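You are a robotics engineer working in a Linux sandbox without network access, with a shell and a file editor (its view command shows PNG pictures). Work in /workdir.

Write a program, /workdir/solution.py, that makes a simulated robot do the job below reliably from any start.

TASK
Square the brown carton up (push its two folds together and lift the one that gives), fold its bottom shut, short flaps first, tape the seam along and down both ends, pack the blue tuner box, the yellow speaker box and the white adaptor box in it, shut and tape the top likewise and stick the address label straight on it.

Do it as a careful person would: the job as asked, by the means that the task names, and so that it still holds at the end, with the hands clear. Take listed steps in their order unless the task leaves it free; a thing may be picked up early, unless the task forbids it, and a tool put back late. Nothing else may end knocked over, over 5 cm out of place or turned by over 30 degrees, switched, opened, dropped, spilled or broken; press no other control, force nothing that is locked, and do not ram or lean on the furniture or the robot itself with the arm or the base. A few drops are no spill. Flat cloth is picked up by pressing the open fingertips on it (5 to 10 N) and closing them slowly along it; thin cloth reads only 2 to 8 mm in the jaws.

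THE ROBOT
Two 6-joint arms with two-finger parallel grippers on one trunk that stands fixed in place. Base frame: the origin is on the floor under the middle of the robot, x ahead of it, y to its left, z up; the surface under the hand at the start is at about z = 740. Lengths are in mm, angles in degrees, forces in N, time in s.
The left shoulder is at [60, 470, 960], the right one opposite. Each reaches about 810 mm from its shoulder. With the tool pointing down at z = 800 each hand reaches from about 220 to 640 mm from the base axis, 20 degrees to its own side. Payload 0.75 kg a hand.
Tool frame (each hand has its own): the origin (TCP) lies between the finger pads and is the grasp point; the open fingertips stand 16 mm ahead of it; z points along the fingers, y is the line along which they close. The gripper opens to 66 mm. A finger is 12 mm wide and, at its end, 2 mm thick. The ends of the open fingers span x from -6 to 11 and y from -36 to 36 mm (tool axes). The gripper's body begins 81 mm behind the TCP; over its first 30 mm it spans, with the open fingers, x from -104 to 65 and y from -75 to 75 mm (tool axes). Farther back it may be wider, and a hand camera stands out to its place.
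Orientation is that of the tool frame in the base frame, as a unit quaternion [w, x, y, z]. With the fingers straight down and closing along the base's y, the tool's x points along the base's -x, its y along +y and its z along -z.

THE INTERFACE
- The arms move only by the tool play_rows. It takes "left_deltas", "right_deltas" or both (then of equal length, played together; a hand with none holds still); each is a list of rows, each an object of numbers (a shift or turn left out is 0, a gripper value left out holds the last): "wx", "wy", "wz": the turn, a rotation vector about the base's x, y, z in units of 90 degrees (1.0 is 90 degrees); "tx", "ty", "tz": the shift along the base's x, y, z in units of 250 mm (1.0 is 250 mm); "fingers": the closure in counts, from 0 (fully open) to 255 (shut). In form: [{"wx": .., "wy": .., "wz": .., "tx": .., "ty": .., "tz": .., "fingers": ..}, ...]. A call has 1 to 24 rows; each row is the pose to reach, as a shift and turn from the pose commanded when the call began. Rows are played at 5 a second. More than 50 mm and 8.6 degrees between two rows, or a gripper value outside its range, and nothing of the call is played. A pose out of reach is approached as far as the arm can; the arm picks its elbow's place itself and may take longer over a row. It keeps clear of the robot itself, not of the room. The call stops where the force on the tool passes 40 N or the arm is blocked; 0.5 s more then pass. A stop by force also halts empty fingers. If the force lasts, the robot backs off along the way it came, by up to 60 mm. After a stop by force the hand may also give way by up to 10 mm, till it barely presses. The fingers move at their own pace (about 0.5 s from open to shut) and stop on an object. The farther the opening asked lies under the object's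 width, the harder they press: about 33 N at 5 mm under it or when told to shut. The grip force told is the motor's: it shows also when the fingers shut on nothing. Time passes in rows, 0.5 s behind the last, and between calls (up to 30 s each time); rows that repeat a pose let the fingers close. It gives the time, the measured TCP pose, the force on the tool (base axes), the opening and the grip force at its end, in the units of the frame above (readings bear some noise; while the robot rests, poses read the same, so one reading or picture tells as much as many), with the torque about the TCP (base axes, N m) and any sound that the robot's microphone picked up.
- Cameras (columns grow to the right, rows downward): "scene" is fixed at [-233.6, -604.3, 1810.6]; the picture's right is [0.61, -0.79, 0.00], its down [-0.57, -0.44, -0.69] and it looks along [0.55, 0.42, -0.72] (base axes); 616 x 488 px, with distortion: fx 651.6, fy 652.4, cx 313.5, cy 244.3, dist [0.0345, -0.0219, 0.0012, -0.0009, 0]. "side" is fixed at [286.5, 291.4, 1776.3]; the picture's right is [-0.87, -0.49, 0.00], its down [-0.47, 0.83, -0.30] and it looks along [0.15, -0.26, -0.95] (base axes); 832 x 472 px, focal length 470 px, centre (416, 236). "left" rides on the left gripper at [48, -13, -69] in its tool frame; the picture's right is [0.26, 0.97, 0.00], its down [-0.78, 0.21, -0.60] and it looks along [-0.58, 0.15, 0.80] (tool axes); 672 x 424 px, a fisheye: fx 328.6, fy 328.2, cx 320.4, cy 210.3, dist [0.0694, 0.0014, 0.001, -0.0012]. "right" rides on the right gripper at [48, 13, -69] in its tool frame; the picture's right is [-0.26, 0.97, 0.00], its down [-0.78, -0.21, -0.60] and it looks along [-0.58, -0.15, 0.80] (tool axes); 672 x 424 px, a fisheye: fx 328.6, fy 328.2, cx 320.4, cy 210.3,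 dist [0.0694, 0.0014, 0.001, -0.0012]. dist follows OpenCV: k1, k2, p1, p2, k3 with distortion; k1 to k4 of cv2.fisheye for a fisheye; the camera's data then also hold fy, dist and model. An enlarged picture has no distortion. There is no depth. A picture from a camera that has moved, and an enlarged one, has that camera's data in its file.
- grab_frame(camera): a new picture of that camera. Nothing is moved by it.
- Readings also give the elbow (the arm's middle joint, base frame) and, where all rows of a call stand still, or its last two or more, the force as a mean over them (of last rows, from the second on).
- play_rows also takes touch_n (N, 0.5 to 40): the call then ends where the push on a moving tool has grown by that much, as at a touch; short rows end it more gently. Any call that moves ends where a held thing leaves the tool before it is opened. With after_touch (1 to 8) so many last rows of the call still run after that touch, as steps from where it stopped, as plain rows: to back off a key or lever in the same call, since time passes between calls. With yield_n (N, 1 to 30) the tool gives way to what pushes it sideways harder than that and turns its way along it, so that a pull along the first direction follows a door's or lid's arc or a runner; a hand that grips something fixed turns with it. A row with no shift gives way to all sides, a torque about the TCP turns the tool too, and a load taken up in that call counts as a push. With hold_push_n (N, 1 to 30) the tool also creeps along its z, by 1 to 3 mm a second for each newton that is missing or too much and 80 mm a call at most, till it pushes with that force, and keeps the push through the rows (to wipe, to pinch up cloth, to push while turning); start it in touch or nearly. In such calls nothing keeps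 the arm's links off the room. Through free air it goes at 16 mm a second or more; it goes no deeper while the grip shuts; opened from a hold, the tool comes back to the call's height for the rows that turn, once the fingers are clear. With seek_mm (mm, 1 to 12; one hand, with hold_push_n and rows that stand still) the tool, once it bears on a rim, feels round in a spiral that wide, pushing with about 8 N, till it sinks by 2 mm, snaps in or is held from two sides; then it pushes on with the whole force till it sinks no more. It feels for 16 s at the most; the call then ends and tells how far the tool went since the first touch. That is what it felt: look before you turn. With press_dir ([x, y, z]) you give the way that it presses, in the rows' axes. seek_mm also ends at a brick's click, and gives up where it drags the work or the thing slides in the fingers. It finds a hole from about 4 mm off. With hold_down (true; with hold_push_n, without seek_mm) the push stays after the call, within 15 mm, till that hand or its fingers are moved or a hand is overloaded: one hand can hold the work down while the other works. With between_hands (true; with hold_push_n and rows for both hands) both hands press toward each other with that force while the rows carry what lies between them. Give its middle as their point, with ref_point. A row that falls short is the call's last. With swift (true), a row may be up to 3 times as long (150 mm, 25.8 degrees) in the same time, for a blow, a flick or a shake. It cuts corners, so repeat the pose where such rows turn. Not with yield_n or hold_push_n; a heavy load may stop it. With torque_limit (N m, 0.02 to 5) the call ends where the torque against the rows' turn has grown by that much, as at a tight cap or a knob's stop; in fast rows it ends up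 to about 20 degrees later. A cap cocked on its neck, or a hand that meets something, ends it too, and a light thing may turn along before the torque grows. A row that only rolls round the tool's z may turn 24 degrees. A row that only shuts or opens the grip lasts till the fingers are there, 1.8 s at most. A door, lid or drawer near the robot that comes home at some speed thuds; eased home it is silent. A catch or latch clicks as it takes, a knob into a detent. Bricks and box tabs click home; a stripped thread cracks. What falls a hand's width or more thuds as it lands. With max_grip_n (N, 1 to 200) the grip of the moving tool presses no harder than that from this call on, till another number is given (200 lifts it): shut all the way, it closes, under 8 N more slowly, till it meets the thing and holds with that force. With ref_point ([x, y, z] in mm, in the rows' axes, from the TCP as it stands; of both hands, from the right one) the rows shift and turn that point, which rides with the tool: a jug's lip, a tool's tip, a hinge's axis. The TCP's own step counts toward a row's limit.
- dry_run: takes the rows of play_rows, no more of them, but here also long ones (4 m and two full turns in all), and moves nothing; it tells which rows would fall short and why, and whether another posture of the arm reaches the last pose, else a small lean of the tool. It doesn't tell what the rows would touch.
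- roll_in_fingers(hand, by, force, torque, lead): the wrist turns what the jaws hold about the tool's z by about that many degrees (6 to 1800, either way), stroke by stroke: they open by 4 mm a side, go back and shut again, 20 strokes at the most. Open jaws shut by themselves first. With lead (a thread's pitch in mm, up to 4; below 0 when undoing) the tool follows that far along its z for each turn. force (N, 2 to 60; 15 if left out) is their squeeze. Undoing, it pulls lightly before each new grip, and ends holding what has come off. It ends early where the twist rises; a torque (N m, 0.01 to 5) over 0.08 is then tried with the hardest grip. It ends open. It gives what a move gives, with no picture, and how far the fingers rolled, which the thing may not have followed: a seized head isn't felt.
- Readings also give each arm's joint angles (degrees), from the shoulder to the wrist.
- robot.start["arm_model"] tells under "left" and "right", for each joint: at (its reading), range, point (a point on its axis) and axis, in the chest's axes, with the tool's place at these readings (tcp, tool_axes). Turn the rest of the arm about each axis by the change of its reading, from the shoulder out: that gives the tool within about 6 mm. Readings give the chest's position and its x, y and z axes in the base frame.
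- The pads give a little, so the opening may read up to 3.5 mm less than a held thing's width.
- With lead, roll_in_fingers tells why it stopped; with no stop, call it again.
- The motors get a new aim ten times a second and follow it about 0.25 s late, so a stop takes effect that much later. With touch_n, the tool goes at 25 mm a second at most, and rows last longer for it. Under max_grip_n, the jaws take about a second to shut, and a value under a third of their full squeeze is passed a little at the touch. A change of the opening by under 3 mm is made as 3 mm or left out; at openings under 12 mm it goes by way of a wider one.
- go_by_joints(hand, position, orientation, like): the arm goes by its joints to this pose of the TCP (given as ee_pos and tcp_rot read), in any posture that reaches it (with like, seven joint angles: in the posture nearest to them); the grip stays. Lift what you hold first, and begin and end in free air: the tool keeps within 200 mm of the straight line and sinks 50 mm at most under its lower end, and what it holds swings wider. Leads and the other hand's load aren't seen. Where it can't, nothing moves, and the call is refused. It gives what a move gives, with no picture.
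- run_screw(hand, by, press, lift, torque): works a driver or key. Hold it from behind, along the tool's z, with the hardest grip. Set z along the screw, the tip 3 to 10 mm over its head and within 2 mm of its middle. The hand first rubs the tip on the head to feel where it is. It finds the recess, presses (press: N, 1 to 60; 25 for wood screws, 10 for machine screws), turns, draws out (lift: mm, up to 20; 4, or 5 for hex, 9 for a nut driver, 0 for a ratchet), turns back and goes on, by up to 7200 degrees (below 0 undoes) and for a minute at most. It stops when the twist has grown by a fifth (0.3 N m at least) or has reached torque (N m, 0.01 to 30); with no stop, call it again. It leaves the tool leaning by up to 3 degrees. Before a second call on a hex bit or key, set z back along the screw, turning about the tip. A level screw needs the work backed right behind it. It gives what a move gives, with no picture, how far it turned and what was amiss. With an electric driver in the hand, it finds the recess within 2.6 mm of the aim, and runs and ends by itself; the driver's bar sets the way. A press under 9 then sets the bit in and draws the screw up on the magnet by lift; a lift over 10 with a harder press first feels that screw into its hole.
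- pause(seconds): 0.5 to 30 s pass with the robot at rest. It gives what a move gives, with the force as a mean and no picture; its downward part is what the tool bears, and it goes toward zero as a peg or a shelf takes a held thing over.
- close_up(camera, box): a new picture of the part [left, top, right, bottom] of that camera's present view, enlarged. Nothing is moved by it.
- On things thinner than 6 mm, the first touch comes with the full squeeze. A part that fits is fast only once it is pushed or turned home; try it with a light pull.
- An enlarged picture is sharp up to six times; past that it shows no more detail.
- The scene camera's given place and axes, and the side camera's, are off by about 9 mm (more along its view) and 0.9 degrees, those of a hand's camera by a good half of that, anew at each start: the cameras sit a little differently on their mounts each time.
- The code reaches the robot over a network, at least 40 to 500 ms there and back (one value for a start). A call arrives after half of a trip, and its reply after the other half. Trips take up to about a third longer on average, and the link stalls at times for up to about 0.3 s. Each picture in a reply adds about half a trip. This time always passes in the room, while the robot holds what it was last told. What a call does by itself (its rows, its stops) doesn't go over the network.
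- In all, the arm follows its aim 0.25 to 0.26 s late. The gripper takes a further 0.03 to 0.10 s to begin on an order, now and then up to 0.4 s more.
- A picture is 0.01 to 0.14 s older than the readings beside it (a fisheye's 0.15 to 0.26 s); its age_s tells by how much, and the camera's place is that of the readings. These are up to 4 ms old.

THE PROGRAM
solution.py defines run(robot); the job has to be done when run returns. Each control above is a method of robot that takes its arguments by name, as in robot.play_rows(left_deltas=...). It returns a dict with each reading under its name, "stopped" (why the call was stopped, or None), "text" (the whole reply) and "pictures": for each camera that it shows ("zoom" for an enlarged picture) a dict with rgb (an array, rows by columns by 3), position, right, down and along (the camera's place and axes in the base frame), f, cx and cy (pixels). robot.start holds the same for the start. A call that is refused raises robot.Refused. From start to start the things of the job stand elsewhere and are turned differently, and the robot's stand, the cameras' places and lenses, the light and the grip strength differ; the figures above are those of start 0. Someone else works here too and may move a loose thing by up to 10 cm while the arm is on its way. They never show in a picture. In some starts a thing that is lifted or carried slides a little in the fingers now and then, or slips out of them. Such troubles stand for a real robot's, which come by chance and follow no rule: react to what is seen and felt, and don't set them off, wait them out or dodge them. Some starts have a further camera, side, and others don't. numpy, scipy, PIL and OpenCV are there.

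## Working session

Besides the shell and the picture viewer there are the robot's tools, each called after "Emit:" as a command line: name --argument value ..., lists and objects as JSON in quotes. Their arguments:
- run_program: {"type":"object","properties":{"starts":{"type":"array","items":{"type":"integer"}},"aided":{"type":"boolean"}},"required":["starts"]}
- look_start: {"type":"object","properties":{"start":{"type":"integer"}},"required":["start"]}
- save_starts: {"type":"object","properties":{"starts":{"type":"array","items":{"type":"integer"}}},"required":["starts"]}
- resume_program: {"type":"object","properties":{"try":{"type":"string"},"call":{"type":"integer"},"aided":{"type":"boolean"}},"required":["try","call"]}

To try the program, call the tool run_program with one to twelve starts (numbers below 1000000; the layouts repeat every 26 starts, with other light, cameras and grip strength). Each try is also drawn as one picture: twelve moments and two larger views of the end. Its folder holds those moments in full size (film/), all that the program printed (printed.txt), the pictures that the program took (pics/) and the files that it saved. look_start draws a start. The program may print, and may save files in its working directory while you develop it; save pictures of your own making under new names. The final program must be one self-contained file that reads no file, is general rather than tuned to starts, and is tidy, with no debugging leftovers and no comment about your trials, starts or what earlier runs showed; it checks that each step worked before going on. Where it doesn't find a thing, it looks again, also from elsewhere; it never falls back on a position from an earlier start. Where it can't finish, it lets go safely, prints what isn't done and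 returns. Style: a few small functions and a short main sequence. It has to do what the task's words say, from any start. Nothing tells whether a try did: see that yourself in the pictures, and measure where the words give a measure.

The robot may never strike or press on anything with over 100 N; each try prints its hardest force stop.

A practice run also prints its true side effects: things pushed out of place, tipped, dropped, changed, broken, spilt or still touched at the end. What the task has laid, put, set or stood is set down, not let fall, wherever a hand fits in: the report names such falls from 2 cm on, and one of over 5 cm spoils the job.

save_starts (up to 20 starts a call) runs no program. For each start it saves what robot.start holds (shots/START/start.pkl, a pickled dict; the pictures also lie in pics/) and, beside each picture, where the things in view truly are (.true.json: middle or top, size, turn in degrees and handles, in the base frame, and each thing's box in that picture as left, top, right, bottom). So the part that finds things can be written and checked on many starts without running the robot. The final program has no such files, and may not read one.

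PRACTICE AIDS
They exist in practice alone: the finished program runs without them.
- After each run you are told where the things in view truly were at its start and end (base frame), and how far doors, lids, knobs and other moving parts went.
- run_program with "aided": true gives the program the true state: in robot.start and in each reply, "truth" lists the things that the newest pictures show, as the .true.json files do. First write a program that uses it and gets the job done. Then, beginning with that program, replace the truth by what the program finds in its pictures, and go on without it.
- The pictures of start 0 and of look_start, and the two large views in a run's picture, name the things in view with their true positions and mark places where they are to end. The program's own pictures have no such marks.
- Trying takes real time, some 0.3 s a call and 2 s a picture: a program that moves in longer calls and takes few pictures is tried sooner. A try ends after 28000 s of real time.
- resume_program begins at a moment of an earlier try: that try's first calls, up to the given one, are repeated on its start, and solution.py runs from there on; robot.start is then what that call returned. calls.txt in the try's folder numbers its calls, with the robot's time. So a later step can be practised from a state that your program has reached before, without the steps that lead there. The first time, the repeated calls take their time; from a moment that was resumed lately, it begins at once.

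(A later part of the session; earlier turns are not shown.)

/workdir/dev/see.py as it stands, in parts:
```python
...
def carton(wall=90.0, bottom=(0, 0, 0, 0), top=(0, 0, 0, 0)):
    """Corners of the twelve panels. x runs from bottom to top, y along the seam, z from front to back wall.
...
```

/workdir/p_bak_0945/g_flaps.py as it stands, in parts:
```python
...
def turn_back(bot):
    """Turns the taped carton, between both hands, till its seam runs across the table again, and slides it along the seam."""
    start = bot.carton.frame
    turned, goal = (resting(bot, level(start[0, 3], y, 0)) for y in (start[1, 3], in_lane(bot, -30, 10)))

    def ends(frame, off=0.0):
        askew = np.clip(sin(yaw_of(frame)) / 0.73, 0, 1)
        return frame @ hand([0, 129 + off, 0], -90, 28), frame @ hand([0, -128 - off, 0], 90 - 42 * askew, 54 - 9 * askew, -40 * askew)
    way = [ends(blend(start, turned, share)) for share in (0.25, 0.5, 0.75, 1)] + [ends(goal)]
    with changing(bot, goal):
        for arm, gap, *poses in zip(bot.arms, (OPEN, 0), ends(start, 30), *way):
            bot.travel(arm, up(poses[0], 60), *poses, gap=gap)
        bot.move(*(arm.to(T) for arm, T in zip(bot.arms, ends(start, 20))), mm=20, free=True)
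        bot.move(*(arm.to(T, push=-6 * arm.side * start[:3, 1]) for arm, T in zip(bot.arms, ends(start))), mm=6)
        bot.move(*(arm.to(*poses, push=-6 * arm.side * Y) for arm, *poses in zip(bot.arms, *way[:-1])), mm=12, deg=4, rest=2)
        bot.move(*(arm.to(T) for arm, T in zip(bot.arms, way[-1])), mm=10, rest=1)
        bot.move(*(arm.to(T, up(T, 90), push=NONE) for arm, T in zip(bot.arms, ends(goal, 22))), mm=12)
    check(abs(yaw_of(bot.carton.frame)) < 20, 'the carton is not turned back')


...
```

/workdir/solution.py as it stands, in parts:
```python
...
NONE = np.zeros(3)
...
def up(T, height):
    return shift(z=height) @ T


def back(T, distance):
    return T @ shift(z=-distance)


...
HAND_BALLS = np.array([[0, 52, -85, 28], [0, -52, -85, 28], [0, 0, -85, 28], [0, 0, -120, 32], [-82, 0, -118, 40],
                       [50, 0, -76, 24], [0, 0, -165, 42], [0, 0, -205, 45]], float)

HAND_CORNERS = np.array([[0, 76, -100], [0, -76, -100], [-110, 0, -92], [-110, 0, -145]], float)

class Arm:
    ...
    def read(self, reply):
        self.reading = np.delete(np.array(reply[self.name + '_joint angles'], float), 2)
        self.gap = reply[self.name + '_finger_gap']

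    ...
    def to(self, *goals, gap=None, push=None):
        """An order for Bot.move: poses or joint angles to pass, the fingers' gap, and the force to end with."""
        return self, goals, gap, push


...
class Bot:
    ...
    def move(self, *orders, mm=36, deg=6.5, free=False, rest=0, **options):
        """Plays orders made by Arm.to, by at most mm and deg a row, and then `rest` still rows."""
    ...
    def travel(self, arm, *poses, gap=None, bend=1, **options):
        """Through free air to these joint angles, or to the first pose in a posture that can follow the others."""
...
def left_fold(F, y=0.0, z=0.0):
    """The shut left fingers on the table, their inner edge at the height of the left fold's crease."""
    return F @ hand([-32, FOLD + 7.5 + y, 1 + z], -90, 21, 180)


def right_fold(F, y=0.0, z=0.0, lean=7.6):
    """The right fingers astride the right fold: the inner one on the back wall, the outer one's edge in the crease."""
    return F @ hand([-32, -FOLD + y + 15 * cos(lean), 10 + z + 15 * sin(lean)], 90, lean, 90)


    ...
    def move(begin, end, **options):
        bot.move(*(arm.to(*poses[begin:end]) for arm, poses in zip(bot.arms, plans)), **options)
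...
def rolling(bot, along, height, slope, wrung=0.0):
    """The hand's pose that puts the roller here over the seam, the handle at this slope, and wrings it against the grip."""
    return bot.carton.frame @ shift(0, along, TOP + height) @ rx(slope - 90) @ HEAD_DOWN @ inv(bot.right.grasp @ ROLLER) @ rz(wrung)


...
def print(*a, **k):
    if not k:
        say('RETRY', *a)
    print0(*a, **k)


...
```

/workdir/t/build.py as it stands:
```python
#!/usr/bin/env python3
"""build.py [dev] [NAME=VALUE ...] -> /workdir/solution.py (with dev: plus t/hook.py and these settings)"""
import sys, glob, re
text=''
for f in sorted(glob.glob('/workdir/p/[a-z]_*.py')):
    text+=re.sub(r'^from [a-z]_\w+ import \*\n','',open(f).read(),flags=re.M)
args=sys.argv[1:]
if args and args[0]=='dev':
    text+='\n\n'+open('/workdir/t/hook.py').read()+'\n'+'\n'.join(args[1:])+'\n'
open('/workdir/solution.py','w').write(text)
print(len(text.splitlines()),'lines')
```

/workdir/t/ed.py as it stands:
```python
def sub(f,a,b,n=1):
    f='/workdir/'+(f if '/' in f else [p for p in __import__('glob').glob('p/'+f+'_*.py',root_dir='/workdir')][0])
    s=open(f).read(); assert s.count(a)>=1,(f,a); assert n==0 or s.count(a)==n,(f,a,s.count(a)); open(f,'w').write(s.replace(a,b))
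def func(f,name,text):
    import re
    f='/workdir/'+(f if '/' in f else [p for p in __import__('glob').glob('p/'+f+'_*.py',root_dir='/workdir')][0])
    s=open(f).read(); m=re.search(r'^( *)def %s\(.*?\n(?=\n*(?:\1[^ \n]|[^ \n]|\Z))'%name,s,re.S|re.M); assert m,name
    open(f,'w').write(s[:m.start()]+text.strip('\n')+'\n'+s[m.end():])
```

```bash
cd /workdir; cat p/c_see.py; sed -n 76,200p p/d_things.py
```

```text
from b_arm import *


# ---------------------------------------------------------------- seeing

EDGES = np.array([(i, i | bit) for i in range(8) for bit in (1, 2, 4) if not i & bit])

# A colour is a range of tones (log red/green, log green/blue, log brightness) from lit to shaded, and a tolerance.
BROWN = (0.20, 0.31, 5.0), (0.33, 0.55, 4.0), (0.09, 0.14, 1.2)
BLUE = (-0.31, -0.34, 4.9), (-0.48, -0.47, 4.2), (0.13, 0.12, 0.9)
YELLOW = (0.16, 0.8, 5.1), (0.2, 1.1, 4.4), (0.1, 0.25, 1.0)
WHITE = (0.01, 0.03, 5.6), (0.02, 0.06, 4.9), (0.09, 0.09, 0.35)
PAPER = (0.01, 0.01, 5.7), (0.01, 0.01, 5.3), (0.09, 0.07, 0.35)
RED = (0.5, 0.0, 4.9), (1.05, 0.12, 4.2), (0.25, 0.14, 1.0)
TAPE = (0.38, 0.68, 4.9), (0.43, 0.82, 4.2), (0.1, 0.18, 1.0)
GLOSSY_TAPE = (0.3, 0.22, 4.6), (0.46, 0.8, 4.1), (0.11, 0.16, 1.0)
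GREEN = (-0.30, 0.12, 4.8), (-0.38, 0.15, 4.2), (0.12, 0.1, 1.0)


def sample(image, pixels):
    flat = pixels.astype(np.float32).reshape(-1, 2)
    padded = np.pad(flat, ((0, 1000 - len(flat) % 1000), (0, 0))).reshape(-1, 1000, 2)
    values = cv2.remap(image, padded, None, cv2.INTER_LINEAR)
    return values.reshape(-1, *image.shape[2:])[:len(flat)].reshape(pixels.shape[:-1] + image.shape[2:])


class View:
    """A hand camera's picture, with the joint readings that it was taken at."""

    def __init__(self, picture, arm, other):
        self.arm, self.lens = arm, {key: picture[key] for key in ('f', 'fy', 'cx', 'cy', 'dist')}
        self.reading = arm.ik(camera_pose(picture) @ inv(arm.given_mount), arm.reading)
        if self.reading is None:
            self.reading = arm.reading
        self.rgb = cv2.GaussianBlur(picture['rgb'].astype(np.float32), (0, 0), 0.7)
        self.others = other.balls(other.reading + other.offset)
        self.settle()

    def settle(self):
        """Works out where the camera truly was, and masks what the robot hides."""
        self.frame = self.arm.fk(self.reading + self.arm.offset) @ self.arm.mount
        self.clear = np.pad(np.ones(np.subtract(self.rgb.shape[:2], 4), np.float32), 2) * self.arm.past_fingers
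        for centre, radius in zip(self.local(self.others[:, :3]), self.others[:, 3]):
            if centre[2] > 0:
                cv2.circle(self.clear, self.project(centre).astype(int).tolist(), int(1.3 * radius * self.lens['f'] / norm(centre)), 0, -1)

    def local(self, points):
        return put(inv(self.frame), points)

    def project(self, points):
        """Pixels of points in the camera's own frame."""
        k, lens = self.lens['dist'], self.lens
        radius = np.hypot(points[..., 0], points[..., 1]) + 1e-9
        angle = np.arctan2(radius, points[..., 2])
        square = np.minimum(angle, 1.5) ** 2
        scale = angle * (1 + square * (k[0] + square * (k[1] + square * (k[2] + square * k[3])))) / radius
        return points[..., :2] * scale[..., None] * [lens['f'], lens['fy']] + [lens['cx'], lens['cy']]

    def shows(self, points):
        """For each point, whether it lies in the picture and the robot doesn't hide it."""
        return sample(self.clear, self.project(self.local(points))) > 0.99

    def tones(self):
        log = np.log(self.rgb + 8)
        return np.stack([log[..., 0] - log[..., 1], log[..., 1] - log[..., 2], log.mean(2)], 2) - self.arm.cast

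    def like(self, *colours):
        """For each pixel, from 0 to 1, how well it matches one of these colours."""
        tones, best = self.tones(), 0
        for lit, shaded, tolerance in colours:
            off, span = (tones - lit) / tolerance, np.subtract(shaded, lit) / tolerance
            off -= np.clip(off @ span / (span @ span), 0, 1)[..., None] * span
            best = np.maximum(best, np.exp(-(off ** 2).sum(2)))
        return best.astype(np.float32)


def on_edges(solid, spots):
    corners = solid.reshape(-1, 3)
    first, second, share = spots
    return corners[first] + (corners[second] - corners[first]) * share[:, None]


def outline(view, solid, spacing):
    """Spots on the outline of a solid in the camera's frame, with their pixels and outward normals."""
    corners = solid.reshape(-1, 3)
    ends = (EDGES + 8 * np.arange(len(solid))[:, None, None]).reshape(-1, 2)
    counts = np.round(norm(corners[ends[:, 0]] - corners[ends[:, 1]], axis=1) / spacing).astype(int)
    spots = (*np.repeat(ends, counts, 0).T, np.concatenate([(np.arange(n) + 0.5) / max(n, 1) for n in counts]))
    points = on_edges(solid, spots)
    aside = np.cross(points, corners[spots[1]] - corners[spots[0]])
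    aside *= norm(points, axis=1, keepdims=True) / (norm(aside, axis=1, keepdims=True) + 1e-9) / view.lens['f']
    hit = np.array([np.isfinite(first_hit(points + pixels * aside, solid)) for pixels in (-2, -0.3, 0.3, 2)])
    keep = (hit[0] == hit[1]) & (hit[2] == hit[3]) & (hit[1] != hit[2])
    points, aside = points[keep], (aside * np.where(hit[1], 1, -1)[:, None])[keep]
    pixels = view.project(points)
    normals = view.project(points + aside) - pixels
    return tuple(part[keep] for part in spots), pixels, normals / norm(normals, axis=1, keepdims=True)


def find_edges(view, like, solid, reach, spacing):
    """Where the picture has an edge of the right colour within `reach` pixels of the outline."""
    spots, pixels, normals = outline(view, solid, spacing)
    steps = np.arange(-reach - 3, reach + 3.01, 0.5)
    lines = pixels[:, None] + normals[:, None] * steps[:, None]
    alike, clear, rgb = sample(like, lines), sample(view.clear, lines), sample(view.rgb, lines)
    strength = (norm(rgb[:, 8:-4] - rgb[:, 4:-8], axis=2) * np.clip(alike[:, :-12] - alike[:, 12:], 0, 1)
                * clear[:, :-12] * clear[:, 12:])
    best = strength.argmax(1)
    good = np.nonzero((strength.max(1) > 5) & (best > 0) & (best < strength.shape[1] - 1))[0]
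    before, peak, after = (strength[good, best[good] + i] for i in (-1, 0, 1))
    offsets = steps[6 + best[good]] + 0.25 * (before - after) / (before - 2 * peak + after - 1e-9)
    visible = (sample(view.clear, pixels) > 0.99).sum()
    return tuple(part[good] for part in spots), pixels[good] + normals[good] * offsets[:, None], normals[good], visible


def misses(view, solid, edges):
    spots, pixels, normals, _ = edges
    return ((view.project(on_edges(solid, spots)) - pixels) * normals).sum(1)


def adjust(views, model, edges, x, sigma, scale):
    """Least squares on the edges found, with little weight on those that miss by more than `scale` pixels."""
    def cost(x):
        off = np.concatenate([misses(*each) for each in zip(views, model(x), edges)]) / scale
        return np.r_[0.5 * np.sign(off) * np.sqrt(np.log1p(off ** 2)), x / sigma]
    return least_squares(cost, x, x_scale=sigma, max_nfev=12).x


def fit(views, likes, model, sigma, reaches, x=None, spacing=8.0):
    """Varies x by about sigma till the solids of model(x), one for each view, lie on the edges seen.
    Gives x and the share of the visible outline that was found."""
    sigma = np.array(sigma, float)
    x = np.zeros(len(sigma)) if x is None else x
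    for reach in reaches:
        edges = [find_edges(*each, reach, spacing) for each in zip(views, likes, model(x))]
        x = adjust(views, model, edges, x, sigma, max(0.7, reach / 5))
    found = sum((np.abs(misses(*each)) < 2).sum() for each in zip(views, model(x), edges))
    return x, found / max(sum(each[3] for each in edges), 25)


def contrast(view, like, solid, shifts, cell):
    """For each shift of the solid, how much of its outline parts this colour from another, and how much is in view."""
    spots, _, normals = outline(view, solid, max(cell, 1.5) * 1.5)
    points = on_edges(solid, spots)
    pixels = view.project(points + shifts[:, None])
    across = normals * (1 + 0.7 * cell * view.lens['f'] / norm(points, axis=1, keepdims=True))
    clear = sample(view.clear, pixels - across) * sample(view.clear, pixels + across)
    return np.array([((sample(like, pixels - across) - sample(like, pixels + across)) * clear).sum(1), clear.sum(1), clear.sum(1) * 0 + len(points)])


def covered(view, like, solid):
    """The share of a colour that a solid in the camera's frame accounts for."""
    inside = np.zeros_like(like)
    for corners in view.project(solid).astype(np.int32):
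        cv2.fillConvexPoly(inside, cv2.convexHull(corners), 1)
    return (like * inside).sum() / (like.sum() + 1)


def standing_out(views, likes, solids, shifts, cell):
    parted, clear, whole = sum(contrast(*each, cell) for each in zip(views, likes, solids, shifts))
    return parted / (clear + 0.2 * whole + 1)


def search(views, likes, solid, frame, span, turns, cell):
    """The level shift and turn of a frame at which the solid stands out best."""
    steps = np.arange(-int(span / cell), int(span / cell) + 1) * cell
    shifts = np.array([(x, y, 0) for x in steps for y in steps])
    best = -np.inf, frame
    for turn in turns:
        turned = about(frame[:3, 3], rz(turn)) @ frame
        score = standing_out(views, likes, [view.local(put(turned, solid)) for view in views], [shifts @ view.frame[:3, :3] for view in views], cell)
        if score.max() > best[0]:
            best = score.max(), pose(shifts[score.argmax()]) @ turned
    return best[1]

def likeliest(thing, former, views, give):
    """Searches ever wider. A place far off, or the thing's former state, has to fit the pictures clearly better."""
    best = 0, None, None
    for area in (24, (-6, 0, 6), 8), (132, range(-40, 41, 8), 12), (224, range(-90, 90, 10), 14):
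        for guess, doubt in ((thing, 0), (former, 0.04)) if former else ((thing, 0),):
            frame, angles, found = locate(guess, views, *area, give)
            found -= doubt + apart(frame, guess.frame)[0] / 2000
            best = (found, frame, angles) if found > best[0] else best
        if best[0] > 0.68:
            break
    return best


# ---------------------------------------------------------------- calibration

SURVEY = np.array([[19, -32, 123, 27, 80, -6], [94, -26, 145, -70, 57, -26], [74, -7, 128, -27, 32, 87],
                   [45, 7, 95, 16, 66, 8], [1, 42, 77, 73, 98, 67], [-1, 3, 143, 85, 66, -20]], float)
FINGER = np.array([[x, y, z] for xs, ys, z in (((-13.3, 14.6), (36.9, 49.2), -15), ((-2.4, 8), (34, 35.9), 16.9))
                   for x in xs for y in ys])


def find_mount(arm, views):
    """Where the camera truly sits, from the fingers: they are what stays dark in all its pictures."""
    view = copy.copy(views[0])
    view.rgb = np.max([each.rgb for each in views], 0)
    light = view.rgb.max(2)
    bright, dark = np.percentile(light[:100], 15), np.percentile(light[150:], 15)
    like = np.clip(3 * ((bright + dark) / 2 - light) / (bright - dark) + 0.5, 0, 1).astype(np.float32)
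    view.clear = np.ones_like(like)
    fingers = put(inv(arm.mount), [FINGER, FINGER * [1, -1, 1]])
    shifts = np.array(list(itertools.product(np.arange(-16.0, 17, 2), repeat=3)))
    rough = shifts[contrast(view, like, fingers, shifts, 1.2)[0].argmax()]
    x, _ = fit([view], [like], lambda x: [put(twist(x), fingers)], [4, 4, 7, 0.35, 0.35, 0.35], (10, 6, 3, 3), np.r_[rough, NONE], 1.5)
    arm.mount = arm.mount @ inv(twist(x))
    arm.past_fingers = cv2.erode((like < 0.5).astype(np.float32), np.ones((7, 7)))


def find_cast(arm, views, carton):
    """How this camera tints the carton's brown."""
    spots = put(carton.frame, [(7, y, z) for y in range(-150, 151, 10) for z in range(-100, 101, 10)])
    tones = [sample(view.tones(), pixels)[sample(view.clear, pixels) > 0.99]
             for view in views for pixels in [view.project(view.local(spots))]]
    arm.cast = arm.cast + np.median(np.concatenate(tones), 0) - BROWN[0]


def own_edges(view, like, carton):
    """The flat carton's edges in one view, however far off its camera's place still is."""
    frame = search([view], [like], carton.blocks(), carton.frame, 70, range(-8, 9, 4), 10)
    solid = view.local(put(frame, carton.blocks()))
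    x, _ = fit([view], [like], lambda x: [put(twist(x), solid)], [30, 30, 30, 4, 4, 4], (18, 12, 7, 4))
    return find_edges(view, like, put(twist(x), solid), 3, 8)


def reconcile(arms, pairs, carton, edges=None):
    """Finds the joints' offsets, the cameras' mounts and the things' places that make these pairs of view and thing agree.
    The flat carton may lie a little on a board. Gives the share of the outlines that is then found."""
    things = list(dict.fromkeys(thing for _, thing in pairs))
    views, shapes = [view for view, _ in pairs], {thing: thing.blocks() for thing in things}

    def state(x):
        return ({arm: (arm.offset + part[:6], about(TIP * Z, twist(part[6:])) @ arm.mount) for arm, part in zip(arms, x[:24].reshape(2, -1))},
                {thing: moved(thing.frame, part) for thing, part in zip(things, x[24:].reshape(-1, 6))})

    def model(x):
        hands, frames = state(x)
        cameras = {view: inv(view.arm.fk(view.reading + hands[view.arm][0]) @ hands[view.arm][1]) for view in set(views)}
        return [put(cameras[view] @ frames[thing], shapes[thing]) for view, thing in pairs]
    sigma = np.concatenate([[1.5, 1.5, 1.5, 3, 3, 3, 0.7, 0.7, 0.7, 0.4, 0.4, 0.4]] * 2 + [
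        [30, 30, 1.5, 0.3, 0.3, 5] if thing is carton and not edges else [30, 30, 0.1, 0.01, 0.01, 5] for thing in things])
    x = np.zeros(len(sigma))
    for scale in (40, 8) if edges else ():
        x = adjust(views, model, edges, x, sigma, scale)
    x, found = fit(views, [view.like(*thing.colours) for view, thing in pairs], model, sigma, (6, 3) if edges else (8, 5, 3), x)
    hands, frames = state(x)
    for arm, (offset, arm.mount) in hands.items():
        arm.q, arm.offset = arm.q + offset - arm.offset, offset
    for thing in things:
        thing.frame = frames[thing]
    for view in set(views):
        view.settle()
    return found


def calibrate(arms, views, carton):
    """Finds the flat carton and, by it, how the arms and cameras truly stand."""
    for arm in arms:
        find_mount(arm, [view for view in views if view.arm is arm])
    for view in views:
        view.settle()
    carton.frame = search(views, [view.like(BROWN) for view in views], carton.blocks(), carton.frame, 225, range(-32, 33, 8), 25)
    for arm in arms:
        find_cast(arm, [view for view in views if view.arm is arm], carton)
    return reconcile(arms, [(view, carton) for view in views], carton, [own_edges(view, view.like(BROWN), carton) for view in views])
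```

```bash
cd /workdir; cat p/f_carton.py p/g_flaps.py
```

```text
from e_bot import *


# ---------------------------------------------------------------- taking stock

BOXES = (('blue tuner box', BLUE, (120, 50, 40)), ('yellow speaker box', YELLOW, (110, 42, 36)), ('white adaptor box', WHITE, (140, 54, 48)))
HANDLE, ROLL = [block([-87.7, -17, 0], [131, 21, 33])], disc([38, 10.3, 2.5], 54.5, 48)
FEEDER_TOP = 823.0


def survey(bot):
    """Looks at the flat carton from many postures, which also shows how the arms and cameras truly stand."""
    carton = bot.carton = Thing('carton', [BROWN], carton_shape, level(450, -20, TABLE + 7) @ LYING, [2, 0, 0, 0, 0, 0])
    views = []
    for q in SURVEY:
        bot.move(*(arm.to(q) for arm in bot.arms), free=True)
        views += [bot.look(arm) for arm in bot.arms]
    if calibrate(bot.arms, views, carton) < 0.6:
        raise Trouble('the flat carton is not to be found')
    bot.things[carton.name] = carton
    take_stock(bot, views)


def take_stock(bot, views):
    """Finds the other things, and the lane between the two boards in which the carton is worked on."""
    def find(arm, name, colours, shape, frame, enough=0.35, **more):
        thing = Thing(name, colours, shape, frame, **more)
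        bot.find(thing, [arm], views, enough=enough)
        return thing
    x, y, _ = bot.carton.place()
    orders = find(bot.left, 'order board', [GREEN], [block(NONE, [220, 340, 1])], level(x + 40, y + 390, BOARD))
    bot.boxes = [find(bot.left, name, [colour], [block(NONE, size)], up(orders.frame, size[2] / 2),
                      balls=[(x, 0, 0, 36) for x in (-45, 0, 45)]) for name, colour, size in BOXES]
    bot.label = find(bot.right, 'label', [PAPER], [block(NONE, [114, 76, 0.5])], level(x + 100, y - 300, FEEDER_TOP), balls=[(30, 0, 0, 40)])
    reconcile(bot.arms, [(view, thing) for view in views for thing in bot.things.values() if view.shows(thing.solid()).sum() > 2], bot.carton)
    bot.things['feeder'] = Thing('feeder', [], [block([26, 0, -37.5], [118, 120, 75])], bot.label.frame)
    bot.gun = find(bot.right, 'tape gun', [RED, TAPE], HANDLE + ROLL, bot.label.frame @ shift(-80, -130, -46),
                   balls=[(-130, -17, 0, 25), (38, 10, 0, 60), (120, -35, 0, 40)])
    tools = Thing('packing board', [], [block(NONE, [340, 260, 1])], bot.label.frame @ shift(-70, -55, BOARD - FEEDER_TOP))
    middle = np.array([[470, (orders.place()[1] + tools.place()[1]) / 2, BOARD]])
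    left, right = (distance(middle, board.solid())[0] for board in (orders, tools))
    bot.lane = level(478, middle[0, 1] + (left - right) / 2, TABLE, np.mean([wrap(yaw_of(board.frame), 90) for board in (orders, tools)]))
    bot.boards = np.concatenate([orders.solid(), tools.solid()])


def in_lane(bot, x, y, room):
    """The frame nearest to this place that is so far from both boards, or else as far as can be."""
    places = np.linspace([x, y, BOARD], [x, bot.lane[1, 3], BOARD], 60)
    return pose(places[np.minimum(distance(places, bot.boards), room).argmax()])


def resting(bot, frame, height=0.0, angles=None):
    """This frame of the carton, raised or lowered till the carton's lowest corner is at this height over the table."""
    return up(frame, TABLE + height - put(frame, bot.carton.blocks(angles))[..., 2].min())


def see_carton(bot, frame=None, wall=None, upper=None, give=(1, 3, 3, 3, 3, 0), arms=None):
    """Looks whether the carton now stands so, and just where it is and how far its wall and upper flaps are turned."""
    carton, former = bot.carton, copy.deepcopy(bot.carton)
    carton.angles[0] = carton.angles[0] if wall is None else wall
    carton.angles[1:5] = carton.angles[1:5] if upper is None else upper
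    carton.frame = resting(bot, carton.frame if frame is None else frame)
    changed = not (frame is None and wall is None and upper is None)
    bot.find(carton, arms or bot.arms, give=give, former=former if changed else None)
    carton.frame = resting(bot, carton.frame)


@contextlib.contextmanager
def changing(bot, *outcome, holding_on=False, **more):
    """Around moves that should leave the carton so. If they go wrong the hands let go of it; then it is looked at."""
    angles = bot.carton.angles.copy()

    def see():
        bot.carton.angles = angles
        see_carton(bot, *outcome, **more)
    try:
        yield
    except Trouble:
        for arm in bot.arms:
            bot.withdraw(arm)
        see()
        raise
    if not holding_on:
        see()


# ---------------------------------------------------------------- squaring the carton up

FOLD = (LENGTH + WIDTH) / 2


def floor_of(carton):
    """The level frame on the table under a carton that lies on its front wall."""
    return level(*carton.place()[:2], TABLE, yaw_of(carton.frame))


def detour(bot, start, goal):
    """A stop on the flat carton's way that keeps its rim off the feeder and the order board."""
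    rim = [(x * (HALF + FLAP), y * FOLD, 8) for s in np.linspace(-1, 1, 21) for x, y in ((s, 1), (s, -1), (1, s))]
    obstacles = np.concatenate([bot.things['feeder'].solid(), bot.boards[:1]])

    def room(stop):
        way = [blend(*leg, share) for leg in ((start, stop), (stop, goal)) for share in np.linspace(0, 1, 8)]
        return sum(min(distance(put(F, rim), obstacles).min(), 10) for F in way)
    stops = [(shift(-x, y) @ blend(start, goal, 0.5), np.hypot(x, y)) for x in range(0, 61, 15) for y in range(-30, 31, 15)]
    return max(stops, key=lambda each: room(each[0]) - each[1] / 4)[0]


def drag_flat(bot, goal):
    """Slides the flat carton under the fingertips."""
    def tips(arm, height, *frames):
        y, z = (160, 9) if arm is bot.left else (-150, 14)
        return [F @ hand([0, y, z + height], -45 * arm.side, 12) for F in frames]
    start = floor_of(bot.carton)
    stop = detour(bot, start, goal)
    with changing(bot, goal @ LYING, give=(0, 0, 0, 0, 0, 0)):
        for arm in bot.arms:
            bot.travel(arm, *tips(arm, 40, start), *tips(arm, 0, start, stop, goal), gap=0)
        bot.move(*(arm.to(*tips(arm, 0, start), push=-9 * Z) for arm in bot.arms), mm=7)
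        pull = 2 * unit(goal[:3, 3] - start[:3, 3]) - 9 * Z
        bot.move(*(arm.to(*tips(arm, 0, stop, goal), push=pull) for arm in bot.arms), mm=10, deg=2, rest=1)
        bot.move(*(arm.to(*tips(arm, 40, goal), push=NONE) for arm in bot.arms), mm=10)


def left_fold(F, y=0.0, z=0.0):
    """The shut left fingers on the table, their inner edge at the height of the left fold's crease."""
    return F @ hand([-32, FOLD + 7.5 + y, 1 + z], -90, 21, 180)


def right_fold(F, y=0.0, z=0.0, lean=7.6):
    """The right fingers astride the right fold: the inner one on the back wall, the outer one's edge in the crease."""
    return F @ hand([-32, -FOLD + y + 15 * cos(lean), 10 + z + 15 * sin(lean)], 90, lean, 90)


def press_folds(bot, F, force):
    """Pushes the folds together and lifts the right one. Tells whether the carton gave."""
    left, right = bot.arms
    inward = F[:3, 1]

    def squeeze(force, *place, **options):
        bot.move(left.to(left_fold(F), push=-force * inward - 7 * Z), right.to(right_fold(F, *place), push=force * inward), **options)
        return norm(put(left.at(), TIP * Z) - put(right.at(), [0, -15, TIP]))
    bot.travel(left, left_fold(F, 10, 40), left_fold(F), gap=0)
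    bot.travel(right, right_fold(F, -10, 40), right_fold(F), right_fold(F, 140, 160, 45), gap=30)
    bot.move(left.to(left_fold(F, 9), push=-7 * Z), right.to(right_fold(F, -10), push=-9 * Z), mm=6, rest=1)
    bot.move(left.to(left_fold(F), push=-10 * inward - 7 * Z), right.to(right_fold(F), push=10 * inward - 10 * Z), mm=2)
    flat = squeeze(12, rest=2)
    squeeze(12, 0, 18, mm=4)
    squeeze(force, 0, 20, mm=0.4, rest=2)
    squeeze(force - 4, 0, 42, mm=5)
    squeeze(17, 6, 64, 22, mm=4, deg=2)
    if flat - squeeze(12, 19, 86, 28, mm=5, rest=2) > 11:
        return True
    squeeze(8, 0, 8, 20, mm=8)
    bot.move(left.to(left_fold(F, 9), left_fold(F, 10, 40), push=NONE), right.to(right_fold(F, -10, 3), right_fold(F, -10, 40), push=NONE), mm=6)
    return False


def open_out(bot, F):
    """Works the creases loose: the right fold goes up and over till the carton is about square, and is let down again."""
    left, right = bot.arms

    def arc(walls, force, over=0):
        poses = [right_fold(F, WIDTH * (1 - cos(wall)), WIDTH * sin(wall) - 8 + over, np.interp(wall, (35, 70), (28, 45))) for wall in walls]
        bot.move(left.to(left_fold(F), push=-force * F[:3, 1] - 4 * Z), right.to(*poses, push=force * F[:3, 1]), mm=8, deg=3)
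    arc((42, 52, 62, 72, 80), 4)
    arc((70, 60, 50), 1, 7)
    bot.move(left.to(left_fold(F)), right.to(right_fold(F, 20, 130, 28), right_fold(F, -10, 150, 28), push=NONE), mm=10)
    bot.move(left.to(left_fold(F, 8), left_fold(F, 8, 90), push=NONE), mm=12)


def pop(bot):
    """Slides the flat carton to where both folds can be got at, and presses them ever harder."""
    room = distance(put(bot.lane, [[-32, 0, 8]]), bot.boards[:1])[0]
    carton, place = bot.carton, bot.lane @ shift(y=min(0, room - FOLD - 29))
    for force in (25, 28, 31, 34, 34):
        if carton.angles[0] > 12:
            return
        for _ in range(3):
            if not near(floor_of(carton), place, 12, 4):
                drag_flat(bot, place)
        F = floor_of(carton)
        check(near(F, place, 22, 8), 'the flat carton does not slide')
        with changing(bot, F @ LYING, wall=20, give=(10, 1, 1, 1, 1, 0)):
            if press_folds(bot, F, force):
                open_out(bot, F)
    check(carton.angles[0] > 12, 'the folds do not give')


def pinch_flaps(bot, arms):
    bot.grip(arms, 0)
    check(min(arm.gap for arm in arms) > 1, 'a flap is not in the fingers')


def stands(carton):
    return carton.frame[2, 2] > 0.5


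def stand_up(bot):
    """Takes the half-open carton by its back bottom flap and stands it bottom up."""
    carton, arm = bot.carton, bot.left if bot.lane[1, 3] > 0 else bot.right
    if stands(carton):
        return
    wall = carton.angles[0] + 10
    goal = resting(bot, level(405, bot.lane[1, 3], 0))
    spot = [FLAP - 28, WIDTH * cos(wall) / 2, 0]

    def plan(skew):
        pinch = hand(spot, 180 + skew * arm.side, 90, -90 * arm.side)
        pick, grasp = carton.frame @ panel(BACK, carton.angles[0]) @ about(spot, ry(27)) @ pinch, panel(BACK, wall) @ pinch
        way = [resting(bot, blend(pick @ inv(grasp), goal, share), 25, [wall, 0, 0, 0, 0, 0]) @ grasp for share in np.linspace(0, 1, 6)]
        return up(back(pick, 42), 30), back(pick, 40), pick, *way, goal @ grasp
    _, before, pick, *way, place = poses = easiest(map(plan, (30, 22, 38, 15, 26, 34, 8)), arm.ease, 15)
    with changing(bot, goal, wall=wall, give=(10, 3, 3, 3, 3, 0)):
        bot.travel(bot.other(arm), PARK)
        bot.travel(arm, *poses, gap=50)
        bot.move(arm.to(before), free=True)
        bot.move(arm.to(pick), mm=12)
        pinch_flaps(bot, [arm])
        bot.move(arm.to(*way), mm=15, deg=4)
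        bot.move(arm.to(place), mm=6)
        bot.grip([arm], 40)
        bot.move(arm.to(back(place, 55)), mm=15)
    check(stands(carton), 'the carton does not stand')


def shear(bot, sides, along, furthest, last):
    """Each hand takes the long flap of its side, this far from the middle; they shear the carton to the furthest angle and set it down at the last."""
    start, first = bot.carton.frame, bot.carton.angles[0]

    def held(wall, x=390):
        return resting(bot, in_lane(bot, x, 0, 115 + WIDTH / 2 * abs(cos(wall))))
    goal = held(last, 405)
    out = [(blend(start, held(wall), min(1, i / 3)), wall) for i, wall in enumerate(np.linspace(first, furthest, 7))]
    home = [(held(wall), wall) for wall in np.linspace(furthest, last, 4)[1:-1]] + [(goal, last)]

    def plan(arm, side, lean):
        def grasp(frame, wall, height=0.0):
            return frame @ hand(put(panel(side, wall), [FLAP - 22 + height, 0, 0]) + arm.side * along * Y, -90 * arm.side, lean, 180)
        return [grasp(start, first, 50), grasp(start, first), *(grasp(*stage, 8) for stage in out + home), grasp(goal, last), grasp(goal, last, 50)]
    plans = [easiest((plan(arm, side, lean) for lean in (35, 42, 49, 56)), arm.ease, 8) for arm, side in zip(bot.arms, sides)]

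    def move(begin, end, **options):
        bot.move(*(arm.to(*poses[begin:end]) for arm, poses in zip(bot.arms, plans)), **options)
    with changing(bot, goal, wall=last, give=(8, 3, 3, 3, 3, 0)):
        for arm, poses in zip(bot.arms, plans):
            bot.travel(arm, *poses, gap=40)
        move(1, 2, mm=12)
        pinch_flaps(bot, bot.arms)
        move(2, -5, mm=10, rest=2)
        move(-5, -2, mm=10)
        move(-2, -1, mm=4, rest=1)
        bot.grip(bot.arms, 40)
        move(-1, None, mm=15)


def square(bot):
    """Shears the carton so far past square that it springs back to square."""
    carton = bot.carton
    if carton.angles[0] < 52:
        shear(bot, (FRONT, BACK), 22, 112, 60)
    if 52 <= carton.angles[0] < 82:
        shear(bot, (BACK, FRONT), 45, 140, 90)
    if carton.angles[0] > 94:
        shear(bot, (FRONT, BACK), 45, 46, 90)
    check(80 < carton.angles[0] < 96, 'the carton is not square')
from f_carton import *


# ---------------------------------------------------------------- moving the square carton

def carry(bot, goal, lift):
    """Takes the carton by its upright front flap and sets it down at the goal."""
    start, right = bot.carton.frame, bot.right
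    grasp = hand(put(panel(FRONT), [FLAP - 27, 0, 0]), 90, 25, 180)
    way = [up(blend(start, goal, share), lift) @ grasp for share in np.linspace(0, 1, 4)]
    with changing(bot, goal):
        bot.travel(right, up(start @ grasp, 55), start @ grasp, *way, gap=46)
        bot.move(right.to(start @ grasp), mm=12)
        pinch_flaps(bot, [right])
        bot.move(right.to(*way), mm=12, deg=4)
        bot.move(right.to(goal @ grasp), mm=4, rest=1)
        bot.grip([right], 46)
        bot.move(right.to(up(right.goal(), 42)), mm=15)


def bring(bot, place, lift):
    goal = resting(bot, place)
    for _ in range(3):
        if not near(bot.carton.frame, goal, 18, 6):
            carry(bot, goal, lift)
    check(near(bot.carton.frame, goal, 30, 10), 'the carton does not come along')


def bring_to_tape(bot, lift):
    if bot.carton.angles[1 + FRONT] < 20:
        bring(bot, in_lane(bot, 400, -30, 144) @ rz(57), lift)


def turn_back(bot):
    """Turns the taped carton, between both hands, till its seam runs across the table again, and slides it along the seam."""
    start, middle = bot.carton.frame, bot.lane[1, 3]
    turned, goal = (resting(bot, shift(start[0, 3], y)) for y in (start[1, 3], np.clip(-30, middle - 10, middle + 10)))

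    def ends(frame, off, skew):
        askew = np.clip(sin(yaw_of(frame)) / 0.73, 0, 1)
        return frame @ hand([0, 129 + off, 0], -90, 28), frame @ hand([0, -128 - off, 0], 90 - skew * askew, 54 - 9 * askew, -40 * askew)

    def plan(skew):
        way = [ends(blend(start, turned, share), 0, skew) for share in (0, 0.25, 0.5, 0.75, 1)]
        return [[up(T, 50) for T in ends(start, 24, skew)], ends(start, 20, skew), *way, ends(goal, 0, skew), ends(goal, 22, skew)]
    above, before, touch, *way, last, after = poses = easiest(map(plan, (42, 49, 55, 62)), lambda poses: bot.right.ease([T for _, T in poses]), 4)
    with changing(bot, goal):
        for arm, gap, *own in zip(bot.arms, (OPEN, 0), *poses):
            bot.travel(arm, *own, gap=gap)
        bot.move(*(arm.to(T) for arm, T in zip(bot.arms, before)), mm=20, free=True)
        bot.move(*(arm.to(T, push=-6 * arm.side * start[:3, 1]) for arm, T in zip(bot.arms, touch)), mm=6)
        bot.move(*(arm.to(*own, push=-6 * arm.side * Y) for arm, *own in zip(bot.arms, *way)), mm=12, deg=4, rest=2)
        bot.move(*(arm.to(T) for arm, T in zip(bot.arms, last)), mm=10, rest=1)
        bot.move(*(arm.to(T, up(T, 90), push=NONE) for arm, T in zip(bot.arms, after)), mm=12)
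    check(abs(yaw_of(bot.carton.frame)) < 20, 'the carton is not turned back')


def quarter_turn(bot, spot, lean, roll, x):
    """Pinches the carton's ends at `spot` and rolls it a quarter turn toward the robot: the left hand turns it, the right is its pivot."""
    start, (left, right) = bot.carton.frame, bot.arms
    seam, pivot = start[:3, 1], put(start, [spot[0], 0, spot[1]])

    def rolled(angle, height, there=1):
        turn = about(pivot, twist(np.r_[NONE, -angle * seam]))
        return resting(bot, shift(*there * ([x, bot.lane[1, 3] - 12] - pivot[:2])) @ turn @ start, height)

    def ends(frame, off=0.0):
        return (frame @ hand([spot[0], 124 + off + 6 * abs(sin(lean)), spot[1]], -90, 90 + lean, roll),
                hand(put(frame, [spot[0], -125 - off, spot[1]]), yaw_of(start) + 90, 78))
    goal = rolled(90, 0)
    way = [ends(frame) for frame in [rolled(0, 14, 0)] + [rolled(angle, 14) for angle in (0, 22, 45, 60, 75, 90)]]
    with changing(bot, goal, give=(1, 1, 1, 1, 1, 3)):
        for arm, gap, *poses in zip(bot.arms, (OPEN, 0), ends(start, 18), *way):
            bot.travel(arm, up(poses[0], 70), *poses, gap=gap, bend=-arm.side)
        bot.move(*(arm.to(T) for arm, T in zip(bot.arms, ends(start, 16))), mm=15, free=True)
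        bot.move(*(arm.to(T, push=-14 * arm.side * seam) for arm, T in zip(bot.arms, ends(start))), mm=3, rest=1)
        bot.move(*(arm.to(*poses) for arm, *poses in zip(bot.arms, *way)), mm=6, deg=4)
        bot.move(*(arm.to(T) for arm, T in zip(bot.arms, ends(goal))), mm=4, rest=1)
        bot.move(*(arm.to(T, push=NONE) for arm, T in zip(bot.arms, ends(goal, 15))), mm=5)
        bot.move(*(arm.to(up(T, 70)) for arm, T in zip(bot.arms, ends(goal, 18))), mm=20)


def lay_down(bot):
    if stands(bot.carton):
        quarter_turn(bot, (35, -5), 0, 0, 410)
    check(not stands(bot.carton), 'the carton does not lie on its side')


def set_upright(bot):
    carton = bot.carton
    if carton.frame[2, 2] > -0.5:
        quarter_turn(bot, (30, -26), 12, 180, 375)
    check(carton.frame[2, 2] < -0.5, 'the carton does not stand on its bottom')
    carton.frame, carton.angles = carton.frame @ ry(180), np.array([180 - carton.angles[0], 0, 0, 0, 0, 90])


# ---------------------------------------------------------------- folding the flaps

POKE_GAPS = 0, 44, 0, 44


def poke(frame, side, angle, radius=65, off=2.0):
    """The fingers on the outside of an upper flap that stands at this angle. A short flap is pushed
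    with the edge of one pad, as its friction keeps the open tube from folding flat again."""
    spot = put(panel(side, 90, angle), [radius, 0, -off])
    if side % 2:
        way = side - 2
        return frame @ hand(spot, 90 * way, np.interp(angle, (90, 125), (38, 25)), 90 * way) @ shift(y=way * POKE_GAPS[side] / 2)
    return frame @ hand(spot, 40 if side == FRONT else 230, 40, 180)


def pokes(frame, side, angles):
    return [poke(frame, side, angle, np.interp(angle, (45, 90), (68, 60))) for angle in angles]


def reach_flap(bot, arm, side):
    frame = bot.carton.frame
    bot.travel(arm, poke(frame, side, 0, 125, 28), *pokes(frame, side, (0, 45, 100)), gap=POKE_GAPS[side])
    bot.move(arm.to(poke(frame, side, 0, 68, 22)), free=True)


def fold_pair(bot, sides, furthest):
    """Folds two facing flaps in at once, so that the pushes cancel, and lets them spring back."""
    frame = bot.carton.frame
    for arm, side in zip(bot.arms, sides):
        reach_flap(bot, arm, side)
    bot.move(*(arm.to(*pokes(frame, side, np.minimum((0, 20, 45, 70, 100, 125), most))) for arm, side, most in zip(bot.arms, sides, furthest)), mm=9)
    bot.move(*(arm.to(*pokes(frame, side, np.minimum((100, 70, 45), most)), poke(frame, side, 25, 120))
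               for arm, side, most in zip(bot.arms, sides, furthest)), mm=14)


def crease(bot, arms):
    """Pinches each arm's short flap flat against its wall; after that it stays down by itself."""
    def astride(arm, depth):
        return bot.carton.frame @ hand(put(panel(2 - arm.side), [-depth, 0, 0]) + 6 * X, 0, 12)
    for arm in arms:
        bot.travel(arm, astride(arm, -105), astride(arm, 30), gap=OPEN)
    bot.move(*(arm.to(astride(arm, -45)) for arm in arms), free=True)
    bot.move(*(arm.to(astride(arm, 30)) for arm in arms), mm=10)
    for gap in (27, 10, OPEN):
        bot.grip(arms, gap)
    bot.move(*(arm.to(astride(arm, -105)) for arm in arms), mm=15)


def fold_short_flaps(bot, arms):
    """Folds both short flaps in, and creases those of these arms."""
    carton, give = bot.carton, (1, 3, 8, 3, 8, 0)
    furthest, folded, creased = np.transpose([(125, 62, 97) if arm in arms else (98, 50, 50) for arm in bot.arms])
    if min(carton.angles[SHORT]) < 30:
        with changing(bot, upper=(0, folded[0], 0, folded[1]), give=give):
            fold_pair(bot, (LEFT, RIGHT), furthest)
    check(min(carton.angles[SHORT]) > 30, 'the short flaps are not folded')
    with changing(bot, upper=(0, creased[0], 0, creased[1]), give=give):
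        crease(bot, arms)
    check(carton.angles[1 + RIGHT] > 78, 'the short flaps do not stay down')


def fold_bottom_short_flaps(bot):
    fold_short_flaps(bot, bot.arms)


def fold_top_short_flaps(bot):
    """The boxes lie under the left flap, so only the right one can be creased."""
    fold_short_flaps(bot, [bot.right])


def holding(frame, height, along=72):
    """The open left fingers, one on each long flap."""
    return frame @ hand([0, along, TOP + height], -90, 43)


def hold_shut(bot):
    frame, left = bot.carton.frame, bot.left
    bot.travel(left, holding(frame, 100), holding(frame, 0), gap=OPEN)
    bot.move(left.to(holding(frame, 0)), mm=8)
    bot.move(left.to(left.q, push=-12 * Z), rest=2)
    check(left.at()[2, 3] - left.goal()[2, 3] < 18, 'the long flaps do not go down')
    bot.carton.angles[1:5] = 88


def see_shut(bot):
    """The right hand looks at the carton that the left one holds."""
    bot.carton.angles[LONG] = 0
    see_carton(bot, upper=88, give=(1, 1, 1, 1, 1, 0), arms=[bot.right])
    check(min(bot.carton.angles[LONG]) > 75, 'the long flaps are not shut')


def fold_bottom_long_flaps(bot):
    bring_to_tape(bot, 12)
    with changing(bot, upper=(48, 95, 48, 95), give=(1, 10, 1, 10, 1, 0)):
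        fold_pair(bot, (BACK, FRONT), (100, 100))
    check(min(bot.carton.angles[LONG]) > 30, 'the long flaps are not folded')


def fold_top_long_flaps(bot):
    """The left hand keeps its short flap down till the right one has folded the front flap over it. It ends holding both long flaps."""
    bring_to_tape(bot, 4)
    frame, (left, right) = bot.carton.frame, bot.arms

    def press(angle, radius):
        return frame @ hand(put(panel(LEFT, 90, angle), [radius, 0, -2]) + 30 * X, 180, 10, 180)
    with changing(bot, upper=(48, 85, 48, 92), give=(1, 15, 3, 15, 3, 0), holding_on=True):
        bot.travel(left, up(press(30, 65), 70), press(30, 65), press(99, 58), gap=0)
        reach_flap(bot, right, FRONT)
        bot.move(left.to(press(30, 65)), mm=20, free=True)
        bot.move(left.to(press(55, 62), press(80, 60), press(99, 58)), mm=8)
        bot.move(left.to(left.q, push=-15 * Z), rest=2)
        bot.move(right.to(*pokes(frame, FRONT, (0, 20, 45, 70, 90))), mm=8)
        bot.move(right.to(right.q, push=-15 * Z), rest=2)
        bot.move(left.to(press(88, 58), up(press(88, 58), 90), push=NONE), mm=15)
        bot.carton.angles[1:5] = 88, 90, 0, 90
        reach_flap(bot, left, BACK)
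        bot.move(left.to(*pokes(frame, BACK, (0, 20, 45, 70, 100))), mm=8)
        bot.move(left.to(*pokes(frame, BACK, (70, 45)), poke(frame, BACK, 25, 120)), mm=12)
        bot.carton.angles[1 + BACK] = 48
        hold_shut(bot)
        bot.move(right.to(poke(frame, FRONT, 70), poke(frame, FRONT, 45, 110), push=NONE), mm=12)
        see_shut(bot)
```

```bash
cd /workdir; python3 - <<'E'
import sys; sys.path.insert(0,'/workdir/t')
from ed import *
sub('b',"[0, 0, -205, 45]], float)\n\nHAND_CORNERS","[0, 0, -205, 45]], float)\nHAND_CORNERS")
E
python3 t/build.py; python3 - <<'E'
import ast,re,collections
src=open('/workdir/solution.py').read(); t=ast.parse(src)
loads=collections.Counter(n.id for n in ast.walk(t) if isinstance(n,ast.Name) and isinstance(n.ctx,ast.Load))
attrs=collections.Counter(n.attr for n in ast.walk(t) if isinstance(n,ast.Attribute) and isinstance(n.ctx,ast.Load))
top=[]
for n in t.body:
    if isinstance(n,(ast.FunctionDef,ast.ClassDef)): top.append(n.name)
    elif isinstance(n,ast.Assign): top+=[x.id for tt in n.targets for x in ast.walk(tt) if isinstance(x,ast.Name)]
    elif isinstance(n,(ast.Import,ast.ImportFrom)): top+=[a.asname or a.name for a in n.names]
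print('unused top',[x for x in top if not loads[x]], 'dups',[k for k,v in collections.Counter(top).items() if v>1])
print('unused methods',[f.name for c in t.body if isinstance(c,ast.ClassDef) for f in c.body if isinstance(f,ast.FunctionDef) and not attrs[f.name] and f.name[0]!='_'])
print('unused attrs',{n.attr for n in ast.walk(t) if isinstance(n,ast.Attribute) and isinstance(n.ctx,ast.Store) and not attrs[n.attr]})
for f in ast.walk(t):
    if isinstance(f,ast.FunctionDef):
        L={n.id for n in ast.walk(f) if isinstance(n,ast.Name) and isinstance(n.ctx,ast.Load)}
        S={n.id for n in ast.walk(f) if isinstance(n,ast.Name) and isinstance(n.ctx,ast.Store)}|{a.arg for a in f.args.args+f.args.kwonlyargs}
        u=S-L-{'_','self'}
        if u: print(f.name,u)
print('longest',max(map(len,src.splitlines())), 'blank runs',len(re.findall(r'\n{4,}',src)))
print(re.findall(r'open\(|pickle|truth|/workdir|start \d|trial|debug|TODO',src))
print('longest funcs',sorted(((f.end_lineno-f.lineno,f.name) for f in ast.walk(t) if isinstance(f,ast.FunctionDef)))[-5:])
E
grep -n "#" solution.py | grep -v -- "-----"; timeout 300 python3 t/fake.py -q 10 17 2>&1 | tail -3
```

```text
1771 lines
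unused top ['run'] dups []
unused methods []
unused attrs set()
turn_back {'above'}
quarter_turn {'right', 'left'}
longest 164 blank runs 0
[]
longest funcs [(25, 'see_gun_in_hand'), (25, 'stand_up'), (27, 'pack_box'), (27, 'reconcile'), (27, 'shear')]
374:# A colour is a range of tones (log red/green, log green/blue, log brightness) from lit to shaded, and a tolerance.
10 lane 117.0 calls 436 t 1307 cpu 11
17 lane -118.0 calls 433 t 1297 cpu 11
```

```bash
cd /workdir; python3 - <<'E'
import sys; sys.path.insert(0,'/workdir/t')
from ed import *
sub('g',"above, before, touch, *way, last, after = poses","_, before, touch, *way, last, after = poses")
sub('g',"    start, (left, right) = bot.carton.frame, bot.arms\n    seam, pivot","    start = bot.carton.frame\n    seam, pivot")
E
python3 t/build.py; awk 'length>150 {print FNR": "length}' solution.py; timeout 300 python3 t/fake.py -q 10 17 2>&1 | tail -3; md5sum solution.py; cp solution.py final_1650.py
```

```text
1771 lines
1125: 151
1525: 153
1644: 164
10 lane 117.0 calls 436 t 1307 cpu 11
17 lane -118.0 calls 433 t 1297 cpu 11
786ee4c7445593b43e005b64fd1b688f  solution.py
```

```bash
cd /workdir; python3 - <<'E'
import sys; sys.path.insert(0,'/workdir/t')
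from ed import *
sub('f',"""        bot.move(left.to(left_fold(F, 9), left_fold(F, 10, 40), push=NONE), right.to(right_fold(F, -10, 3), right_fold(F, -10, 40), push=NONE), mm=6)
"""[4:],"""    bot.move(left.to(left_fold(F, 9), left_fold(F, 10, 40), push=NONE),
             right.to(right_fold(F, -10, 3), right_fold(F, -10, 40), push=NONE), mm=6)
""") if False else None
E
sed -n '1125p;1525p;1644p' solution.py
```

```text
    """Each hand takes the long flap of its side, this far from the middle; they shear the carton to the furthest angle and set it down at the last."""
    bot.travel(bot.right, *(rolling(bot, *s) for s in ((-175, 40, 90), (-155, -46, 94), (0, 16, 90), (137, 4, 40), (135, -51, 38, -18))), bend=-1, deg=4)
        return back(pick, 70), inward @ back(pick, 40), inward @ back(pick, 16), back(pick, 16), pick, inward @ inward @ up(pick, 3), inward @ inward @ up(pick, 65)
```

```bash
cd /workdir; python3 - <<'E'
import sys; sys.path.insert(0,'/workdir/t')
from ed import *
sub('f','''this far from the middle; they shear the carton to the furthest angle and set it down at the last."""''','''this far from the middle.
    They shear the carton to the furthest angle and set it down at the last."""''')
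sub('h','''    bot.travel(bot.right, *(rolling(bot, *s) for s in ((-175, 40, 90), (-155, -46, 94), (0, 16, 90), (137, 4, 40), (135, -51, 38, -18))), bend=-1, deg=4)
''','''    stations = (-175, 40, 90), (-155, -46, 94), (0, 16, 90), (137, 4, 40), (135, -51, 38, -18)
    bot.travel(bot.right, *(rolling(bot, *station) for station in stations), bend=-1, deg=4)
''')
sub('i','''        return back(pick, 70), inward @ back(pick, 40), inward @ back(pick, 16), back(pick, 16), pick, inward @ inward @ up(pick, 3), inward @ inward @ up(pick, 65)
''','''        return (back(pick, 70), inward @ back(pick, 40), inward @ back(pick, 16), back(pick, 16), pick,
                inward @ inward @ up(pick, 3), inward @ inward @ up(pick, 65))
''')
E
python3 t/build.py; timeout 300 python3 t/fake.py -q 10 17 2>&1 | tail -3; md5sum solution.py; cp solution.py final_1650.py; tail -22 solution.py
```

```text
1774 lines
10 lane 117.0 calls 436 t 1307 cpu 10
17 lane -118.0 calls 433 t 1297 cpu 10
69664d3797f00f586cccd791f724be2d  solution.py
    spot = stuck.frame = bot.carton.frame @ level(-45, 0, TOP, 90)
    bot.find(stuck, bot.arms)
    check(near(stuck.frame, spot, 50, 8), 'the label is not straight on the carton')


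# ---------------------------------------------------------------- the job

STEPS = (survey, pop, stand_up, square, fold_bottom_short_flaps, fold_bottom_long_flaps, tape, turn_back, lay_down, set_upright,
         pack, fold_top_short_flaps, fold_top_long_flaps, tape, stick_label)


def run(robot):
    bot = Bot(robot)
    for done, step in enumerate(STEPS):
        try:
            attempt(step, bot, tries=4)
        except Trouble as trouble:
            for arm in bot.arms:
                bot.withdraw(arm)
            print('Stopped: %s. Not done: %s.' % (trouble, ', '.join(each.__name__.replace('_', ' ') for each in STEPS[done:])))
            return
    print('The carton is packed, taped and labelled.')
```

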